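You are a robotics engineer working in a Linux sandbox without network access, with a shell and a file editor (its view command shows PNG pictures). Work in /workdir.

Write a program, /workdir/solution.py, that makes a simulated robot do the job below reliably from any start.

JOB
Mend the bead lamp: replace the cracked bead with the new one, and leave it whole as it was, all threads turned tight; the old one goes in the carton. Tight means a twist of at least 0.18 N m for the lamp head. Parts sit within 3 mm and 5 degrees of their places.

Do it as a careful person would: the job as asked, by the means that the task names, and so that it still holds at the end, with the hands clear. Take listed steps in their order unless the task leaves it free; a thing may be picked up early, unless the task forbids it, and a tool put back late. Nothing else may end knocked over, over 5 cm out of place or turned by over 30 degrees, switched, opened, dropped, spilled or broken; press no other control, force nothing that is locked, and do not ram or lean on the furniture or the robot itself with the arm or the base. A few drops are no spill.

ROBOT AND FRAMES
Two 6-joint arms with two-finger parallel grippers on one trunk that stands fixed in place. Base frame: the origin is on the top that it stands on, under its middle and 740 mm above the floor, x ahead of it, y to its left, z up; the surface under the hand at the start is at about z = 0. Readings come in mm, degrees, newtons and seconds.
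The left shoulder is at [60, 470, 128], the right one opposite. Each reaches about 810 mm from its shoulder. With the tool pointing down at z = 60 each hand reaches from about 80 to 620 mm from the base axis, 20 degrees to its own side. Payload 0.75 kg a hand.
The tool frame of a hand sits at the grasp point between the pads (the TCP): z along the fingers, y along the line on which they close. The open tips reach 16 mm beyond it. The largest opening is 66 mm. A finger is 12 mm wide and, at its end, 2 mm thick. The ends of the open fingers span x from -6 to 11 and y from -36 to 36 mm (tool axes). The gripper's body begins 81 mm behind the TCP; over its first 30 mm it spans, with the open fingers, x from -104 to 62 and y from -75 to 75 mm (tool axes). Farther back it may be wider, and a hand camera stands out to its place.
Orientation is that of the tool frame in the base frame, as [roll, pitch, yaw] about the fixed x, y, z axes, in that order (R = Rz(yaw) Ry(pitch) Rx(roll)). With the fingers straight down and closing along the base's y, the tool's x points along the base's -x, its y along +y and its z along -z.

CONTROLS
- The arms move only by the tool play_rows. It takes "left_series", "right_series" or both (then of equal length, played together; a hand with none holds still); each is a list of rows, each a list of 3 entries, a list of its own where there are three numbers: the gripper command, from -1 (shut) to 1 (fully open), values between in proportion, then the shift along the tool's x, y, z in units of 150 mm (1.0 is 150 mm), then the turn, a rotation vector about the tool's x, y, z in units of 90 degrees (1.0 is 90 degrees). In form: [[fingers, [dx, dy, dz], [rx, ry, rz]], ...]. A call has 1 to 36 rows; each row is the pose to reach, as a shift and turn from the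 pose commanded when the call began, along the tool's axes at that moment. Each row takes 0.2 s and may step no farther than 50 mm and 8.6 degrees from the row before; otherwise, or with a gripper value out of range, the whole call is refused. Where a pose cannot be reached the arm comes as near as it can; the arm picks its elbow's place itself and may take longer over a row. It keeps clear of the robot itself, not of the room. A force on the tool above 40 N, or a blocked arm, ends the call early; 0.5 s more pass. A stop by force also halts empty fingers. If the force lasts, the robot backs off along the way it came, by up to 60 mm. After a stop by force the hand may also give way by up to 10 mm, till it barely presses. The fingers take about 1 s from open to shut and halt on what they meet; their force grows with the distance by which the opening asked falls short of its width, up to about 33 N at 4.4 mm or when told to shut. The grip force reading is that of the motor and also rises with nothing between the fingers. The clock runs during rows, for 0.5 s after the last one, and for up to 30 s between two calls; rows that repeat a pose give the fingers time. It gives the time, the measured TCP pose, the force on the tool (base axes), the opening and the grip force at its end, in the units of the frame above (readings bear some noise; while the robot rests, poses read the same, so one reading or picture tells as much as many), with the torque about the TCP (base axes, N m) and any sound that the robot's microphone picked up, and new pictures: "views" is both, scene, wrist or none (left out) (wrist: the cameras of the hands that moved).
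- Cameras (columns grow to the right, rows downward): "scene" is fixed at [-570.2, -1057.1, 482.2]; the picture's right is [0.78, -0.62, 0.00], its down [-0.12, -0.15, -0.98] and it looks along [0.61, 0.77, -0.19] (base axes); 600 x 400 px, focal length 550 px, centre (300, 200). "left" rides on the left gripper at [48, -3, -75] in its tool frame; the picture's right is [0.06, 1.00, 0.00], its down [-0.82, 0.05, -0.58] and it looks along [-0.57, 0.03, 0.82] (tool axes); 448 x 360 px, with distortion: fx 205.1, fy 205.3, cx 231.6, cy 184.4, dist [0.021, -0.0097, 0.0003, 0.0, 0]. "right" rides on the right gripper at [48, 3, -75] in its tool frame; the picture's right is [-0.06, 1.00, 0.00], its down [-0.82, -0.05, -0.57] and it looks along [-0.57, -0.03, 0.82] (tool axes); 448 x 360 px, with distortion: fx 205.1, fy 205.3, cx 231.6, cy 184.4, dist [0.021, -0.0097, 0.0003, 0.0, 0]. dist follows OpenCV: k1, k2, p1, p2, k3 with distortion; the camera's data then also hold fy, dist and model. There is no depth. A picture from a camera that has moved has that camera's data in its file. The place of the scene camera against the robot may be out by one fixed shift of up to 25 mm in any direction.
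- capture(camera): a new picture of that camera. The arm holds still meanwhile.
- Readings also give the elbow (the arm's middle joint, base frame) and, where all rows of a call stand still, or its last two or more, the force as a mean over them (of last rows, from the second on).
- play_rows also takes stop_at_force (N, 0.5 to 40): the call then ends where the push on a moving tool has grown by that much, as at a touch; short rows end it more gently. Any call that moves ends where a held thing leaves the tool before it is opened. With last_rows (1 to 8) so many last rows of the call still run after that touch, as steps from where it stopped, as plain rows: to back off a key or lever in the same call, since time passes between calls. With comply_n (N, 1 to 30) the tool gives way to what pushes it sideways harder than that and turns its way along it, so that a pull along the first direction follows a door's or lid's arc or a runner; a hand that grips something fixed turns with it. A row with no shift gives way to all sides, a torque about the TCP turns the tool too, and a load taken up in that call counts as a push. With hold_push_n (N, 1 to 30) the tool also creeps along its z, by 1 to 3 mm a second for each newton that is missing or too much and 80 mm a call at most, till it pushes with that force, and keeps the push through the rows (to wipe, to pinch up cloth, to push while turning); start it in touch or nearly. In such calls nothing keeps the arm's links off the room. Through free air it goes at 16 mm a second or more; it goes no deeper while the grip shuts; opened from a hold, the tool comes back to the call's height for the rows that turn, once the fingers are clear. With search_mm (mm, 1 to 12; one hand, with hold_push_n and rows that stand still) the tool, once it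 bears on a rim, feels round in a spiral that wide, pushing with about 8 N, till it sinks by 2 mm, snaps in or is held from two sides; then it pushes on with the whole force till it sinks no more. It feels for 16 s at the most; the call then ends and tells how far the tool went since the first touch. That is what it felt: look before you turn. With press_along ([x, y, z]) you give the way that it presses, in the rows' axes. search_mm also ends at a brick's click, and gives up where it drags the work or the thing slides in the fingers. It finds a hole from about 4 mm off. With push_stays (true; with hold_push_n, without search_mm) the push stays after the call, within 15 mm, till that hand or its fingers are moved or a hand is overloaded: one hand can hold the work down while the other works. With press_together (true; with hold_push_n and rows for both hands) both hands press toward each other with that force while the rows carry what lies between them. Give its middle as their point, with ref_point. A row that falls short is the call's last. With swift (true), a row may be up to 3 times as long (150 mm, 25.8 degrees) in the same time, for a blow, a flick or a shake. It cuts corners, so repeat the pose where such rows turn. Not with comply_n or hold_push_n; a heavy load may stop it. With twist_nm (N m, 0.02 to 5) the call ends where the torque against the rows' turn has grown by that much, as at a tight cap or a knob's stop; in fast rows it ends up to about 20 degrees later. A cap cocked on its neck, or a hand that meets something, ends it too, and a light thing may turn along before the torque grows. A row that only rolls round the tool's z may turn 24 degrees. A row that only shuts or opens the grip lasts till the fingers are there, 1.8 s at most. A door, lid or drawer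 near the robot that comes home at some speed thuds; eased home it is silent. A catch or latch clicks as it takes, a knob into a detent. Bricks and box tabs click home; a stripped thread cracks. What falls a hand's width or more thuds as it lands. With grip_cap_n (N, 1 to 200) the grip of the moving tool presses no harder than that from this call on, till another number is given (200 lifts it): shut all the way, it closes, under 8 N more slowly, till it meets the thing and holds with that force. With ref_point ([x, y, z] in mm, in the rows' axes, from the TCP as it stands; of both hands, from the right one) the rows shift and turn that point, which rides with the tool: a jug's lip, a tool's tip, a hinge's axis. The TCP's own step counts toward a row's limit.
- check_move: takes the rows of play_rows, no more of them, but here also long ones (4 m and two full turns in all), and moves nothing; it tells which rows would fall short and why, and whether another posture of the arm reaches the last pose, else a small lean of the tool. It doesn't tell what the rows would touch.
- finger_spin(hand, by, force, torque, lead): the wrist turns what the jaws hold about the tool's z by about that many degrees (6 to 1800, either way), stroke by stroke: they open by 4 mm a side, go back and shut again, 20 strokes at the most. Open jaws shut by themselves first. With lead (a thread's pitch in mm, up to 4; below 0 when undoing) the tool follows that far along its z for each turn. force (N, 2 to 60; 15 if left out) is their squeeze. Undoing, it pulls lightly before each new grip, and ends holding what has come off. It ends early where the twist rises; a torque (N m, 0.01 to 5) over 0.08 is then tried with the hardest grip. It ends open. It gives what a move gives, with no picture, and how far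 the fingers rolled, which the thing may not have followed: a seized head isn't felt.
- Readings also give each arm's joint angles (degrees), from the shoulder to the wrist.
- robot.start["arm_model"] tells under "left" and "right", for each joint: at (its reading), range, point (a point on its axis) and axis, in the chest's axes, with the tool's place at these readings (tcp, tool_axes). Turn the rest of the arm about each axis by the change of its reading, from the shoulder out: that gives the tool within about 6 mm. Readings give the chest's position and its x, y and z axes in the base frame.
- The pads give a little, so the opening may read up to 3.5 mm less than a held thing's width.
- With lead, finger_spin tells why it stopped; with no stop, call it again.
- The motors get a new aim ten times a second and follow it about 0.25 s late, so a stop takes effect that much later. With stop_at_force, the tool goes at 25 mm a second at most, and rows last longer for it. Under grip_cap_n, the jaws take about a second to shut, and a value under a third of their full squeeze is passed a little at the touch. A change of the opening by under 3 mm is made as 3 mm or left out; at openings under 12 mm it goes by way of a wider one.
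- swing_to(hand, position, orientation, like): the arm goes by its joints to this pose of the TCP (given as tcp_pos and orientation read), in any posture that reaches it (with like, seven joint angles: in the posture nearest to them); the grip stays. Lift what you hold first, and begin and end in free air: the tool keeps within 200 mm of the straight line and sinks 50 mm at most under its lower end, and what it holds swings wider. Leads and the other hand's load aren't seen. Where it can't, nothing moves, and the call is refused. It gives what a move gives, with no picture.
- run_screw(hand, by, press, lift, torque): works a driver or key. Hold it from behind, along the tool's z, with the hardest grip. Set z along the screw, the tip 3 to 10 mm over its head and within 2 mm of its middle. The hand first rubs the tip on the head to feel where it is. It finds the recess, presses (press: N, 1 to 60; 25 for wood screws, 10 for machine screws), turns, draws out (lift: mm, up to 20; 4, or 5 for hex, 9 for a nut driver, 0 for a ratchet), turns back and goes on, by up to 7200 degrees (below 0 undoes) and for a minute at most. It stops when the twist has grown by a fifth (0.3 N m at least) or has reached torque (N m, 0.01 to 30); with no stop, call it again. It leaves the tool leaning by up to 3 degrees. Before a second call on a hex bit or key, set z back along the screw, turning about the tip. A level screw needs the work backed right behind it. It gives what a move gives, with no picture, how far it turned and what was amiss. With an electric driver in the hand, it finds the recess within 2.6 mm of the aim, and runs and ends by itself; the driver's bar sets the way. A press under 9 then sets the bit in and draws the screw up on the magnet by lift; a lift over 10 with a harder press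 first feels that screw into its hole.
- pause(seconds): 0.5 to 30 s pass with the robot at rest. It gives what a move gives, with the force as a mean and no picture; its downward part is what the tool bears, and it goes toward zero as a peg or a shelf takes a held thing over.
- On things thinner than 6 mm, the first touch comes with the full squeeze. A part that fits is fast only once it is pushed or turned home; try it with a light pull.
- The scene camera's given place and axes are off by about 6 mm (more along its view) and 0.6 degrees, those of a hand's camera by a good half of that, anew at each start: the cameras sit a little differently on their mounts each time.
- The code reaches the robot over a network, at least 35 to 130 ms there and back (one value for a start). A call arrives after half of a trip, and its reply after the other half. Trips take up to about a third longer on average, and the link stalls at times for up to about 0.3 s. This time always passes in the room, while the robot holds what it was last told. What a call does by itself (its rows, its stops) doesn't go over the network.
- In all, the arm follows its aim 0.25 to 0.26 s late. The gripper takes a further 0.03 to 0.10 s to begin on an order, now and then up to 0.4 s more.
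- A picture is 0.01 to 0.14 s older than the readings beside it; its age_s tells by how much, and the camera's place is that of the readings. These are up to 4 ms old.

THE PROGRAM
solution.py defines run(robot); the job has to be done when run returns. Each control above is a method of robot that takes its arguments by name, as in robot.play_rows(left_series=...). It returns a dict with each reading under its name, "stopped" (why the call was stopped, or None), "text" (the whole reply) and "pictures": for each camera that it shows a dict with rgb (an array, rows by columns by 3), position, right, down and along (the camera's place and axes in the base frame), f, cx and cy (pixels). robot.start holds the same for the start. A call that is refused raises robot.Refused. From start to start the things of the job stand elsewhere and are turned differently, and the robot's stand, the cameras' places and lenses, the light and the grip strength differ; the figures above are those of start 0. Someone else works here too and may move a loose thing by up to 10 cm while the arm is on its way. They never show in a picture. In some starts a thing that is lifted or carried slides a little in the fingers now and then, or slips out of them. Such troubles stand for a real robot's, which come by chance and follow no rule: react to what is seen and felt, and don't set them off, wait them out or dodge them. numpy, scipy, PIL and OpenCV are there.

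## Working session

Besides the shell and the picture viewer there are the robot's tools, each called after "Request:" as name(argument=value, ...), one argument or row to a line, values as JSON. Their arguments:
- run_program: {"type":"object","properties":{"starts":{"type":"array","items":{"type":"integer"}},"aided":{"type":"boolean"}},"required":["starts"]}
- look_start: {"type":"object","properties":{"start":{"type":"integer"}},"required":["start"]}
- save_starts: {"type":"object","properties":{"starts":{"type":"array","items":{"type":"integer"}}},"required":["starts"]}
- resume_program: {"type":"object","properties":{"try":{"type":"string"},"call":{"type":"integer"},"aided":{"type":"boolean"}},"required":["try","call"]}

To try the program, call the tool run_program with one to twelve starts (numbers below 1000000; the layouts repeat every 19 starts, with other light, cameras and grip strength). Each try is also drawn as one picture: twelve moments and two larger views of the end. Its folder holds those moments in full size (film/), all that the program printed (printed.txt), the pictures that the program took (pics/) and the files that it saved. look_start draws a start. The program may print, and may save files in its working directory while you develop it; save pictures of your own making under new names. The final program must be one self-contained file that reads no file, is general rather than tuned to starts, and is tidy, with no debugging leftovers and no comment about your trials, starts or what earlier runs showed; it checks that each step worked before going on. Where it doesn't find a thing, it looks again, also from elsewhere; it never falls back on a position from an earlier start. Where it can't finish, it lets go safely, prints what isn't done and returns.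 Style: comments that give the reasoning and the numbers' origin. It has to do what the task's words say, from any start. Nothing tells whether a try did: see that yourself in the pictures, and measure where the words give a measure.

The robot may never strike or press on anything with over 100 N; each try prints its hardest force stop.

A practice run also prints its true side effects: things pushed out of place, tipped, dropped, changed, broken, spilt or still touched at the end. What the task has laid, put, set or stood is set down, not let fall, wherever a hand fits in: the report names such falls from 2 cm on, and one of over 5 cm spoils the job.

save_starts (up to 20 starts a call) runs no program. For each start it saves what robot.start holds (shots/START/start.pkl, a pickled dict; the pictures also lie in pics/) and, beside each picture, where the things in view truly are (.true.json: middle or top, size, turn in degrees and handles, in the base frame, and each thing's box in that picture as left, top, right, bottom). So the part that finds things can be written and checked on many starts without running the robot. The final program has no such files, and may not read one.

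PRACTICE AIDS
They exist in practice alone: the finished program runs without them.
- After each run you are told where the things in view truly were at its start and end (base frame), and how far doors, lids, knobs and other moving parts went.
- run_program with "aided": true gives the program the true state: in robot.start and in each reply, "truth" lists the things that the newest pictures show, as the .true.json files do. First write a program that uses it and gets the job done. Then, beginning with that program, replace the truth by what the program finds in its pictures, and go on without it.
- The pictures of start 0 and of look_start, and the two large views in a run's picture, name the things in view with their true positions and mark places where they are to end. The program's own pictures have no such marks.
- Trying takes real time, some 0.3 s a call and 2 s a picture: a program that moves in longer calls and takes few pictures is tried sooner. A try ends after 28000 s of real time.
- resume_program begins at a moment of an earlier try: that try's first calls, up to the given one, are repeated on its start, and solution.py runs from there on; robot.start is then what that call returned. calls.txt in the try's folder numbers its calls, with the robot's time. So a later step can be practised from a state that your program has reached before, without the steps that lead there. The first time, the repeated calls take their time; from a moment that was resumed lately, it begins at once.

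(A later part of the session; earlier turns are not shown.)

Request:
run_program(
  starts=[212,213,214,215,216,217,218,1301,2402,3503,4604,5705],
)

```text
start 212: the program ran to its end; ended at 564 s after 356 calls; force stops 0; side effects: none; picture: runs/035_start212/film.png
truly, at the start (base frame, mm): lamp foot middle [214.0, 212.0, 85.0], turned -68.0 degrees; yellow drum middle [214.0, 212.0, 45.0], turned -68.0 degrees; bead middle [241.0, 455.0, 31.0], turned 43.0 degrees; pink disc middle [214.0, 212.0, 115.0], turned -68.0 degrees; blue spindle middle [214.0, 212.0, 141.0], turned -68.0 degrees; dome shade middle [214.0, 212.0, 208.0], turned -68.0 degrees; cracked bead middle [214.0, 212.0, 83.0], turned -68.0 degrees; scrap tray top [231.0, -41.0, 4.0], turned -98.0 degrees; scarf middle [307.0, -371.0, 25.0], its own corners [[291.0, -389.0, 6.0], [272.0, -489.0, 36.0], [252.0, -434.0, 53.0], [410.0, -254.0, 1.0]], 25% lying open; leaflet middle [467.0, 445.0, 133.0], turned -83.0 degrees; small board middle [241.0, 418.0, 4.0], turned -64.0 degrees
truly, at the end (base frame, mm): lamp foot middle [214.0, 212.0, 85.0], turned -69.0 degrees; yellow drum middle [214.0, 212.0, 45.0], turned -69.0 degrees; bead middle [215.0, 212.0, 83.0], turned -14.0 degrees; pink disc middle [214.0, 212.0, 115.0], turned -73.0 degrees; blue spindle middle [214.0, 212.0, 141.0], turned -63.0 degrees; dome shade middle [214.0, 212.0, 208.0], turned -65.0 degrees; cracked bead middle [229.0, -41.0, 27.0], turned -78.0 degrees; scrap tray top [231.0, -41.0, 4.0], turned -98.0 degrees; scarf middle [307.0, -371.0, 25.0], its own corners [[291.0, -389.0, 6.0], [272.0, -489.0, 36.0], [252.0, -434.0, 53.0], [410.0, -254.0, 1.0]], 25% lying open; leaflet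 middle [467.0, 445.0, 133.0], turned -83.0 degrees; small board middle [241.0, 418.0, 4.0], turned -64.0 degrees
The lamp is mended.

start 213: the program ran to its end; ended at 586 s after 359 calls; force stops 0; side effects: none; picture: runs/035_start213/film.png
truly, at the start (base frame, mm): lamp foot middle [104.0, 234.0, 85.0], turned -72.0 degrees; yellow drum middle [104.0, 234.0, 45.0], turned -72.0 degrees; bead middle [221.0, 455.0, 31.0], turned 72.0 degrees; pink disc middle [104.0, 234.0, 115.0], turned -72.0 degrees; blue spindle middle [104.0, 234.0, 141.0], turned -72.0 degrees; dome shade middle [104.0, 234.0, 208.0], turned -72.0 degrees; cracked bead middle [104.0, 234.0, 83.0], turned -72.0 degrees; scrap tray top [264.0, -14.0, 4.0], turned -95.0 degrees; leaflet middle [506.0, 405.0, 133.0], turned -79.0 degrees; scarf middle [307.0, -371.0, 25.0], its own corners [[291.0, -389.0, 6.0], [272.0, -489.0, 36.0], [252.0, -434.0, 53.0], [410.0, -254.0, 1.0]], 25% lying open; small board middle [270.0, 451.0, 4.0], turned -99.0 degrees
truly, at the end (base frame, mm): lamp foot middle [105.0, 234.0, 85.0], turned -73.0 degrees; yellow drum middle [105.0, 234.0, 45.0], turned -73.0 degrees; bead middle [105.0, 234.0, 83.0], turned -3.0 degrees; pink disc middle [105.0, 234.0, 115.0], turned -76.0 degrees; blue spindle middle [105.0, 234.0, 141.0], turned -70.0 degrees; dome shade middle [105.0, 234.0, 208.0], turned -73.0 degrees; cracked bead middle [262.0, -8.0, 27.0], turned -64.0 degrees; scrap tray top [264.0, -14.0, 4.0], turned -95.0 degrees; scarf middle [307.0, -371.0, 25.0], its own corners [[291.0, -389.0, 6.0], [272.0, -489.0, 36.0], [252.0, -434.0, 53.0], [410.0, -254.0, 1.0]], 25% lying open; small board middle [270.0, 450.0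, 4.0], turned -99.0 degrees; leaflet middle [506.0, 405.0, 133.0], turned -79.0 degrees
Trouble: the shade slipped out of the fingers
Trouble: the lamp head slipped out of the fingers
The lamp is mended.

start 214: the program ran to its end; ended at 570 s after 364 calls; force stops 0; side effects: none; picture: runs/035_start214/film.png
truly, at the start (base frame, mm): lamp foot middle [135.0, 229.0, 85.0], turned -52.0 degrees; yellow drum middle [135.0, 229.0, 45.0], turned -52.0 degrees; bead middle [287.0, 478.0, 31.0], turned 58.0 degrees; pink disc middle [135.0, 229.0, 115.0], turned -52.0 degrees; blue spindle middle [135.0, 229.0, 141.0], turned -52.0 degrees; dome shade middle [135.0, 229.0, 208.0], turned -52.0 degrees; cracked bead middle [135.0, 229.0, 83.0], turned -52.0 degrees; leaflet middle [483.0, 431.0, 133.0], turned -91.0 degrees; scarf middle [307.0, -371.0, 25.0], its own corners [[291.0, -389.0, 6.0], [272.0, -489.0, 36.0], [252.0, -434.0, 53.0], [410.0, -254.0, 1.0]], 25% lying open; small board middle [255.0, 450.0, 4.0], turned -69.0 degrees
truly, at the end (base frame, mm): lamp foot middle [135.0, 230.0, 85.0], turned -53.0 degrees; yellow drum middle [135.0, 230.0, 45.0], turned -53.0 degrees; bead middle [136.0, 230.0, 83.0], turned -164.0 degrees; pink disc middle [135.0, 230.0, 115.0], turned -51.0 degrees; blue spindle middle [135.0, 230.0, 141.0], turned -55.0 degrees; dome shade middle [135.0, 230.0, 208.0], turned -54.0 degrees; cracked bead middle [233.0, 2.0, 27.0], turned -46.0 degrees; scarf middle [307.0, -371.0, 25.0], its own corners [[291.0, -389.0, 6.0], [272.0, -489.0, 36.0], [252.0, -434.0, 53.0], [410.0, -254.0, 1.0]], 25% lying open; small board middle [255.0, 450.0, 4.0], turned -69.0 degrees; leaflet middle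 [484.0, 431.0, 133.0], turned -91.0 degrees
Trouble: the new bead slipped out of the fingers
The lamp is mended.

start 215: the program ran to its end; ended at 570 s after 357 calls; force stops 0; side effects: none; picture: runs/035_start215/film.png
truly, at the start (base frame, mm): lamp foot middle [218.0, 124.0, 85.0], turned -9.0 degrees; yellow drum middle [218.0, 124.0, 45.0], turned -9.0 degrees; bead middle [222.0, 487.0, 26.0], turned -148.0 degrees; pink disc middle [218.0, 124.0, 115.0], turned -9.0 degrees; blue spindle middle [218.0, 124.0, 141.0], turned -9.0 degrees; dome shade middle [218.0, 124.0, 208.0], turned -9.0 degrees; cracked bead middle [218.0, 124.0, 83.0], turned -9.0 degrees; scrap tray top [249.0, -131.0, 4.0], turned -80.0 degrees; leaflet middle [467.0, 344.0, 133.0], turned -100.0 degrees; scarf middle [307.0, -471.0, 25.0], its own corners [[291.0, -489.0, 6.0], [272.0, -589.0, 36.0], [252.0, -534.0, 53.0], [410.0, -354.0, 1.0]], 25% lying open; small board middle [250.0, 310.0, 4.0], turned -85.0 degrees
truly, at the end (base frame, mm): lamp foot middle [218.0, 125.0, 85.0], turned -9.0 degrees; yellow drum middle [218.0, 125.0, 45.0], turned -9.0 degrees; bead middle [218.0, 125.0, 83.0], turned 47.0 degrees; pink disc middle [219.0, 125.0, 115.0], turned -12.0 degrees; blue spindle middle [218.0, 125.0, 141.0], turned -7.0 degrees; dome shade middle [218.0, 125.0, 208.0], turned -6.0 degrees; cracked bead middle [251.0, -133.0, 27.0], turned -13.0 degrees; scrap tray top [249.0, -131.0, 4.0], turned -80.0 degrees; scarf middle [307.0, -471.0, 25.0], its own corners [[291.0, -489.0, 6.0], [272.0, -589.0, 36.0], [252.0, -534.0, 53.0], [410.0, -354.0, 1.0]], 25% lying open; leaflet middle [467.0, 344.0, 133.0], turned -100.0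 degrees; small board middle [250.0, 310.0, 4.0], turned -85.0 degrees
The lamp is mended.

start 216: the program ran to its end; ended at 583 s after 355 calls; force stops 0; side effects: none; picture: runs/035_start216/film.png
truly, at the start (base frame, mm): lamp foot middle [122.0, 198.0, 85.0], turned -76.0 degrees; yellow drum middle [122.0, 198.0, 45.0], turned -76.0 degrees; bead middle [231.0, 453.0, 31.0], turned -48.0 degrees; pink disc middle [122.0, 198.0, 115.0], turned -76.0 degrees; blue spindle middle [122.0, 198.0, 141.0], turned -76.0 degrees; dome shade middle [122.0, 198.0, 208.0], turned -76.0 degrees; cracked bead middle [122.0, 198.0, 83.0], turned -76.0 degrees; scrap tray top [254.0, -21.0, 4.0], turned -51.0 degrees; scarf middle [307.0, -371.0, 25.0], its own corners [[291.0, -389.0, 6.0], [272.0, -489.0, 36.0], [252.0, -434.0, 53.0], [410.0, -254.0, 1.0]], 25% lying open; leaflet middle [463.0, 436.0, 133.0], turned -82.0 degrees; small board middle [250.0, 475.0, 4.0], turned -90.0 degrees
truly, at the end (base frame, mm): lamp foot middle [126.0, 196.0, 85.0], turned -81.0 degrees; yellow drum middle [126.0, 196.0, 45.0], turned -81.0 degrees; bead middle [127.0, 196.0, 83.0], turned -122.0 degrees; pink disc middle [126.0, 195.0, 115.0], turned -78.0 degrees; blue spindle middle [126.0, 196.0, 141.0], turned -85.0 degrees; dome shade middle [126.0, 196.0, 208.0], turned -73.0 degrees; cracked bead middle [246.0, -25.0, 27.0], turned -68.0 degrees; scarf middle [307.0, -371.0, 25.0], its own corners [[291.0, -389.0, 6.0], [272.0, -489.0, 36.0], [252.0, -434.0, 53.0], [410.0, -254.0, 1.0]], 25% lying open; small board middle [250.0, 475.0, 4.0], turned -90.0 degrees; leaflet middle [463.0, 436.0, 133.0], turned -82.0 degrees
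The lamp is mended.

start 217: the program ran to its end; ended at 568 s after 373 calls; force stops 0; side effects: none; picture: runs/035_start217/film.png
truly, at the start (base frame, mm): lamp foot middle [163.0, 69.0, 85.0], turned -109.0 degrees; yellow drum middle [163.0, 69.0, 45.0], turned -109.0 degrees; bead middle [246.0, 508.0, 23.0], turned -150.0 degrees; pink disc middle [163.0, 69.0, 115.0], turned -109.0 degrees; blue spindle middle [163.0, 69.0, 141.0], turned -109.0 degrees; dome shade middle [163.0, 69.0, 208.0], turned -109.0 degrees; cracked bead middle [163.0, 69.0, 83.0], turned -109.0 degrees; scrap tray top [253.0, -133.0, 4.0], turned -57.0 degrees; leaflet middle [421.0, 351.0, 133.0], turned -91.0 degrees; scarf middle [307.0, -471.0, 25.0], its own corners [[291.0, -489.0, 6.0], [272.0, -589.0, 36.0], [252.0, -534.0, 53.0], [410.0, -354.0, 1.0]], 25% lying open; small board middle [250.0, 375.0, 4.0], turned -90.0 degrees
truly, at the end (base frame, mm): lamp foot middle [163.0, 70.0, 85.0], turned -108.0 degrees; yellow drum middle [163.0, 71.0, 45.0], turned -108.0 degrees; bead middle [163.0, 71.0, 83.0], turned 60.0 degrees; pink disc middle [163.0, 71.0, 115.0], turned -111.0 degrees; blue spindle middle [163.0, 71.0, 141.0], turned -113.0 degrees; dome shade middle [163.0, 71.0, 208.0], turned -109.0 degrees; cracked bead middle [251.0, -138.0, 27.0], turned -107.0 degrees; scrap tray top [253.0, -134.0, 4.0], turned -57.0 degrees; scarf middle [307.0, -471.0, 25.0], its own corners [[291.0, -489.0, 6.0], [272.0, -589.0, 36.0], [252.0, -534.0, 53.0], [410.0, -354.0, 1.0]], 25% lying open; leaflet middle [421.0, 351.0, 133.0], turned -91.0 degrees; small board middle [250.0, 375.0, 4.0], turned -90.0 degrees
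Trouble: the spindle slipped out of the fingers
Trouble: the new bead slipped out of the fingers
The lamp is mended.

start 218: the program ran to its end; ended at 550 s after 337 calls; force stops 0; side effects: none; picture: runs/035_start218/film.png
truly, at the start (base frame, mm): lamp foot middle [202.0, 253.0, 85.0], turned -28.0 degrees; yellow drum middle [202.0, 253.0, 45.0], turned -28.0 degrees; bead middle [220.0, 417.0, 31.0], turned 104.0 degrees; pink disc middle [202.0, 253.0, 115.0], turned -28.0 degrees; blue spindle middle [202.0, 253.0, 141.0], turned -28.0 degrees; dome shade middle [202.0, 253.0, 208.0], turned -28.0 degrees; cracked bead middle [202.0, 253.0, 83.0], turned -28.0 degrees; scrap tray top [262.0, -53.0, 4.0], turned -117.0 degrees; leaflet middle [477.0, 419.0, 133.0], turned -85.0 degrees; scarf middle [307.0, -371.0, 25.0], its own corners [[291.0, -389.0, 6.0], [272.0, -489.0, 36.0], [252.0, -434.0, 53.0], [410.0, -254.0, 1.0]], 25% lying open; small board middle [240.0, 474.0, 4.0], turned -81.0 degrees
truly, at the end (base frame, mm): lamp foot middle [201.0, 253.0, 85.0], turned -29.0 degrees; yellow drum middle [201.0, 253.0, 45.0], turned -29.0 degrees; bead middle [202.0, 254.0, 83.0], turned 64.0 degrees; pink disc middle [202.0, 254.0, 115.0], turned -29.0 degrees; blue spindle middle [201.0, 254.0, 141.0], turned -33.0 degrees; dome shade middle [201.0, 254.0, 208.0], turned -28.0 degrees; cracked bead middle [260.0, -49.0, 27.0], turned -38.0 degrees; scrap tray top [263.0, -53.0, 4.0], turned -117.0 degrees; scarf middle [307.0, -371.0, 25.0], its own corners [[291.0, -389.0, 6.0], [272.0, -489.0, 36.0], [252.0, -434.0, 53.0], [410.0, -254.0, 1.0]], 25% lying open; small board middle [240.0, 474.0, 4.0], turned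 -81.0 degrees; leaflet middle [477.0, 419.0, 133.0], turned -85.0 degrees
The lamp is mended.

start 1301: the program ran to its end; ended at 549 s after 353 calls; force stops 0; side effects: none; picture: runs/035_start1301/film.png
truly, at the start (base frame, mm): lamp foot middle [202.0, 253.0, 85.0], turned -28.0 degrees; yellow drum middle [202.0, 253.0, 45.0], turned -28.0 degrees; bead middle [220.0, 417.0, 31.0], turned 104.0 degrees; pink disc middle [202.0, 253.0, 115.0], turned -28.0 degrees; blue spindle middle [202.0, 253.0, 141.0], turned -28.0 degrees; dome shade middle [202.0, 253.0, 208.0], turned -28.0 degrees; cracked bead middle [202.0, 253.0, 83.0], turned -28.0 degrees; scrap tray top [262.0, -53.0, 4.0], turned -117.0 degrees; leaflet middle [477.0, 419.0, 133.0], turned -85.0 degrees; scarf middle [307.0, -371.0, 25.0], its own corners [[291.0, -389.0, 6.0], [272.0, -489.0, 36.0], [252.0, -434.0, 53.0], [410.0, -254.0, 1.0]], 25% lying open; small board middle [240.0, 474.0, 4.0], turned -81.0 degrees
truly, at the end (base frame, mm): lamp foot middle [203.0, 250.0, 85.0], turned -27.0 degrees; yellow drum middle [203.0, 250.0, 45.0], turned -27.0 degrees; bead middle [204.0, 251.0, 83.0], turned 64.0 degrees; pink disc middle [204.0, 251.0, 115.0], turned -25.0 degrees; blue spindle middle [203.0, 251.0, 141.0], turned -163.0 degrees; dome shade middle [203.0, 251.0, 208.0], turned -25.0 degrees; cracked bead middle [263.0, -53.0, 27.0], turned -36.0 degrees; scrap tray top [263.0, -53.0, 4.0], turned -117.0 degrees; scarf middle [307.0, -371.0, 25.0], its own corners [[291.0, -389.0, 6.0], [272.0, -489.0, 36.0], [252.0, -434.0, 53.0], [410.0, -254.0, 1.0]], 25% lying open; small board middle [240.0, 474.0, 4.0], turned -81.0 degrees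; leaflet middle [477.0, 419.0, 133.0], turned -85.0 degrees
The lamp is mended.

start 2402: the program ran to its end; ended at 583 s after 349 calls; force stops 0; side effects: none; picture: runs/035_start2402/film.png
truly, at the start (base frame, mm): lamp foot middle [163.0, 69.0, 85.0], turned -109.0 degrees; yellow drum middle [163.0, 69.0, 45.0], turned -109.0 degrees; bead middle [246.0, 508.0, 23.0], turned -150.0 degrees; pink disc middle [163.0, 69.0, 115.0], turned -109.0 degrees; blue spindle middle [163.0, 69.0, 141.0], turned -109.0 degrees; dome shade middle [163.0, 69.0, 208.0], turned -109.0 degrees; cracked bead middle [163.0, 69.0, 83.0], turned -109.0 degrees; scrap tray top [253.0, -133.0, 4.0], turned -57.0 degrees; leaflet middle [421.0, 351.0, 133.0], turned -91.0 degrees; scarf middle [307.0, -471.0, 25.0], its own corners [[291.0, -489.0, 6.0], [272.0, -589.0, 36.0], [252.0, -534.0, 53.0], [410.0, -354.0, 1.0]], 25% lying open; small board middle [250.0, 375.0, 4.0], turned -90.0 degrees
truly, at the end (base frame, mm): lamp foot middle [163.0, 70.0, 85.0], turned -108.0 degrees; yellow drum middle [163.0, 70.0, 45.0], turned -108.0 degrees; bead middle [163.0, 71.0, 83.0], turned 123.0 degrees; pink disc middle [163.0, 71.0, 115.0], turned -109.0 degrees; blue spindle middle [163.0, 71.0, 141.0], turned -105.0 degrees; dome shade middle [163.0, 71.0, 208.0], turned -108.0 degrees; cracked bead middle [252.0, -137.0, 27.0], turned -108.0 degrees; scrap tray top [253.0, -133.0, 4.0], turned -57.0 degrees; scarf middle [307.0, -471.0, 25.0], its own corners [[291.0, -489.0, 6.0], [272.0, -589.0, 36.0], [252.0, -534.0, 53.0], [410.0, -354.0, 1.0]], 25% lying open; leaflet middle [421.0, 351.0, 133.0], turned -91.0 degrees; small board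 middle [250.0, 375.0, 4.0], turned -90.0 degrees
The lamp is mended.

start 3503: the program ran to its end; ended at 549 s after 352 calls; force stops 0; side effects: none; picture: runs/035_start3503/film.png
truly, at the start (base frame, mm): lamp foot middle [122.0, 198.0, 85.0], turned -76.0 degrees; yellow drum middle [122.0, 198.0, 45.0], turned -76.0 degrees; bead middle [231.0, 453.0, 31.0], turned -48.0 degrees; pink disc middle [122.0, 198.0, 115.0], turned -76.0 degrees; blue spindle middle [122.0, 198.0, 141.0], turned -76.0 degrees; dome shade middle [122.0, 198.0, 208.0], turned -76.0 degrees; cracked bead middle [122.0, 198.0, 83.0], turned -76.0 degrees; scrap tray top [254.0, -21.0, 4.0], turned -51.0 degrees; leaflet middle [463.0, 436.0, 133.0], turned -82.0 degrees; scarf middle [307.0, -371.0, 25.0], its own corners [[291.0, -389.0, 6.0], [272.0, -489.0, 36.0], [252.0, -434.0, 53.0], [410.0, -254.0, 1.0]], 25% lying open; small board middle [250.0, 475.0, 4.0], turned -90.0 degrees
truly, at the end (base frame, mm): lamp foot middle [122.0, 199.0, 85.0], turned -75.0 degrees; yellow drum middle [122.0, 199.0, 45.0], turned -75.0 degrees; bead middle [123.0, 198.0, 83.0], turned -117.0 degrees; pink disc middle [122.0, 198.0, 115.0], turned -77.0 degrees; blue spindle middle [122.0, 199.0, 141.0], turned -74.0 degrees; dome shade middle [122.0, 199.0, 208.0], turned -73.0 degrees; cracked bead middle [253.0, -20.0, 27.0], turned -67.0 degrees; scrap tray top [254.0, -21.0, 4.0], turned -51.0 degrees; scarf middle [307.0, -371.0, 25.0], its own corners [[291.0, -389.0, 6.0], [272.0, -489.0, 36.0], [252.0, -434.0, 53.0], [410.0, -254.0, 1.0]], 25% lying open; small board middle [250.0, 475.0, 4.0], turned -90.0 degrees; leaflet middle [463.0, 436.0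, 133.0], turned -82.0 degrees
The lamp is mended.

start 4604: the program ran to its end; ended at 574 s after 360 calls; force stops 0; side effects: none; picture: runs/035_start4604/film.png
truly, at the start (base frame, mm): lamp foot middle [218.0, 124.0, 85.0], turned -9.0 degrees; yellow drum middle [218.0, 124.0, 45.0], turned -9.0 degrees; bead middle [222.0, 487.0, 26.0], turned -148.0 degrees; pink disc middle [218.0, 124.0, 115.0], turned -9.0 degrees; blue spindle middle [218.0, 124.0, 141.0], turned -9.0 degrees; dome shade middle [218.0, 124.0, 208.0], turned -9.0 degrees; cracked bead middle [218.0, 124.0, 83.0], turned -9.0 degrees; scrap tray top [249.0, -131.0, 4.0], turned -80.0 degrees; scarf middle [307.0, -471.0, 25.0], its own corners [[291.0, -489.0, 6.0], [272.0, -589.0, 36.0], [252.0, -534.0, 53.0], [410.0, -354.0, 1.0]], 25% lying open; leaflet middle [467.0, 344.0, 133.0], turned -100.0 degrees; small board middle [250.0, 310.0, 4.0], turned -85.0 degrees
truly, at the end (base frame, mm): lamp foot middle [218.0, 124.0, 85.0], turned -9.0 degrees; yellow drum middle [218.0, 124.0, 45.0], turned -9.0 degrees; bead middle [218.0, 124.0, 83.0], turned 7.0 degrees; pink disc middle [219.0, 125.0, 115.0], turned -5.0 degrees; blue spindle middle [218.0, 125.0, 141.0], turned -5.0 degrees; dome shade middle [219.0, 125.0, 208.0], turned -2.0 degrees; cracked bead middle [254.0, -136.0, 27.0], turned -15.0 degrees; scrap tray top [249.0, -131.0, 4.0], turned -80.0 degrees; scarf middle [307.0, -471.0, 25.0], its own corners [[291.0, -489.0, 6.0], [272.0, -589.0, 36.0], [252.0, -534.0, 53.0], [410.0, -354.0, 1.0]], 25% lying open; leaflet middle [467.0, 344.0, 133.0], turned -100.0 degrees; small board middle [250.0, 310.0, 4.0], turned -85.0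 degrees
The lamp is mended.

start 5705: the program ran to its end; ended at 566 s after 334 calls; force stops 0; side effects: none; picture: runs/035_start5705/film.png
truly, at the start (base frame, mm): lamp foot middle [135.0, 229.0, 85.0], turned -52.0 degrees; yellow drum middle [135.0, 229.0, 45.0], turned -52.0 degrees; bead middle [287.0, 478.0, 31.0], turned 58.0 degrees; pink disc middle [135.0, 229.0, 115.0], turned -52.0 degrees; blue spindle middle [135.0, 229.0, 141.0], turned -52.0 degrees; dome shade middle [135.0, 229.0, 208.0], turned -52.0 degrees; cracked bead middle [135.0, 229.0, 83.0], turned -52.0 degrees; scrap tray top [235.0, 2.0, 4.0], turned -114.0 degrees; leaflet middle [483.0, 431.0, 133.0], turned -91.0 degrees; scarf middle [307.0, -371.0, 25.0], its own corners [[291.0, -389.0, 6.0], [272.0, -489.0, 36.0], [252.0, -434.0, 53.0], [410.0, -254.0, 1.0]], 25% lying open; small board middle [255.0, 450.0, 4.0], turned -69.0 degrees
truly, at the end (base frame, mm): lamp foot middle [136.0, 230.0, 85.0], turned -52.0 degrees; yellow drum middle [136.0, 230.0, 45.0], turned -52.0 degrees; bead middle [136.0, 230.0, 83.0], turned -12.0 degrees; pink disc middle [136.0, 229.0, 115.0], turned -45.0 degrees; blue spindle middle [135.0, 230.0, 141.0], turned -45.0 degrees; dome shade middle [136.0, 230.0, 208.0], turned -46.0 degrees; cracked bead middle [234.0, 3.0, 27.0], turned -45.0 degrees; scrap tray top [235.0, 2.0, 4.0], turned -114.0 degrees; scarf middle [307.0, -371.0, 25.0], its own corners [[291.0, -389.0, 6.0], [272.0, -489.0, 36.0], [252.0, -434.0, 53.0], [410.0, -254.0, 1.0]], 25% lying open; small board middle [255.0, 450.0, 4.0], turned -69.0 degrees; leaflet middle [483.0, 431.0, 133.0], turned -91.0 degrees
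The lamp is mended.
```

```bash
cd /workdir && python3 - <<'EOF'
import cv2,glob,numpy as np,os
ims=[]
for d in sorted(glob.glob('runs/032_*'))+sorted(glob.glob('runs/035_*')):
    f=sorted(x for x in glob.glob(d+'/pics/*left*.png'))[-1]
    im=cv2.resize(cv2.imread(f),(280,225),interpolation=cv2.INTER_AREA)
    cv2.putText(im,d.split('start')[1],(4,16),0,.55,(0,0,0),3); cv2.putText(im,d.split('start')[1],(4,16),0,.55,(255,255,255),1); ims.append(im)
cv2.imwrite('/tmp/ends.png',np.vstack([np.hstack(ims[i:i+6]) for i in range(0,24,6)]))
EOF
cat runs/032_*/printed.txt runs/035_*/printed.txt | sort | uniq -c
```

```text
     24 The lamp is mended.
      1 Trouble: the disc slipped out of the fingers
      1 Trouble: the lamp head slipped out of the fingers
      2 Trouble: the new bead slipped out of the fingers
      1 Trouble: the shade slipped out of the fingers
      2 Trouble: the spindle slipped out of the fingers
```

View /tmp/ends.png

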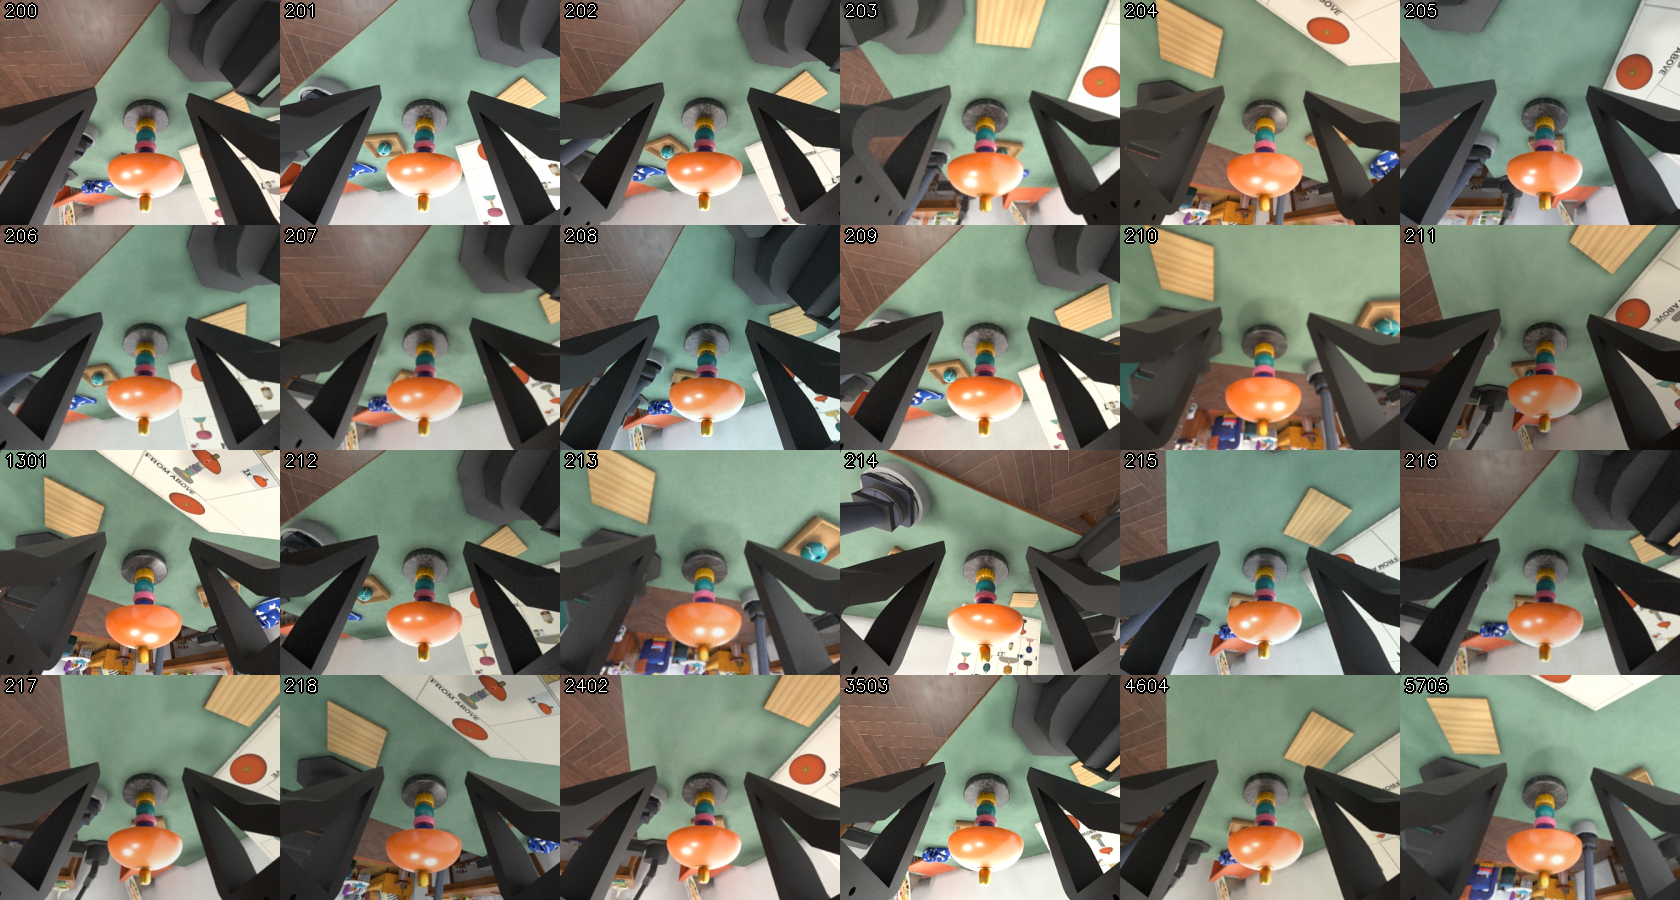

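```bash
cd /workdir && md5sum solution.py && cat src/*.py | md5sum && python3 -m py_compile solution.py && echo compiled && wc -l solution.py && grep -nE "truth|open\(|pickle|np\.load|imread|imwrite|\.save\(" solution.py | head -20; grep -niE "start [0-9]|trial|earlier run|debug|TODO" solution.py | head
```

```text
bdd3ad94cc90f61e0c3c922f780b0815  solution.py
bdd3ad94cc90f61e0c3c922f780b0815  -
compiled
2012 solution.py
```

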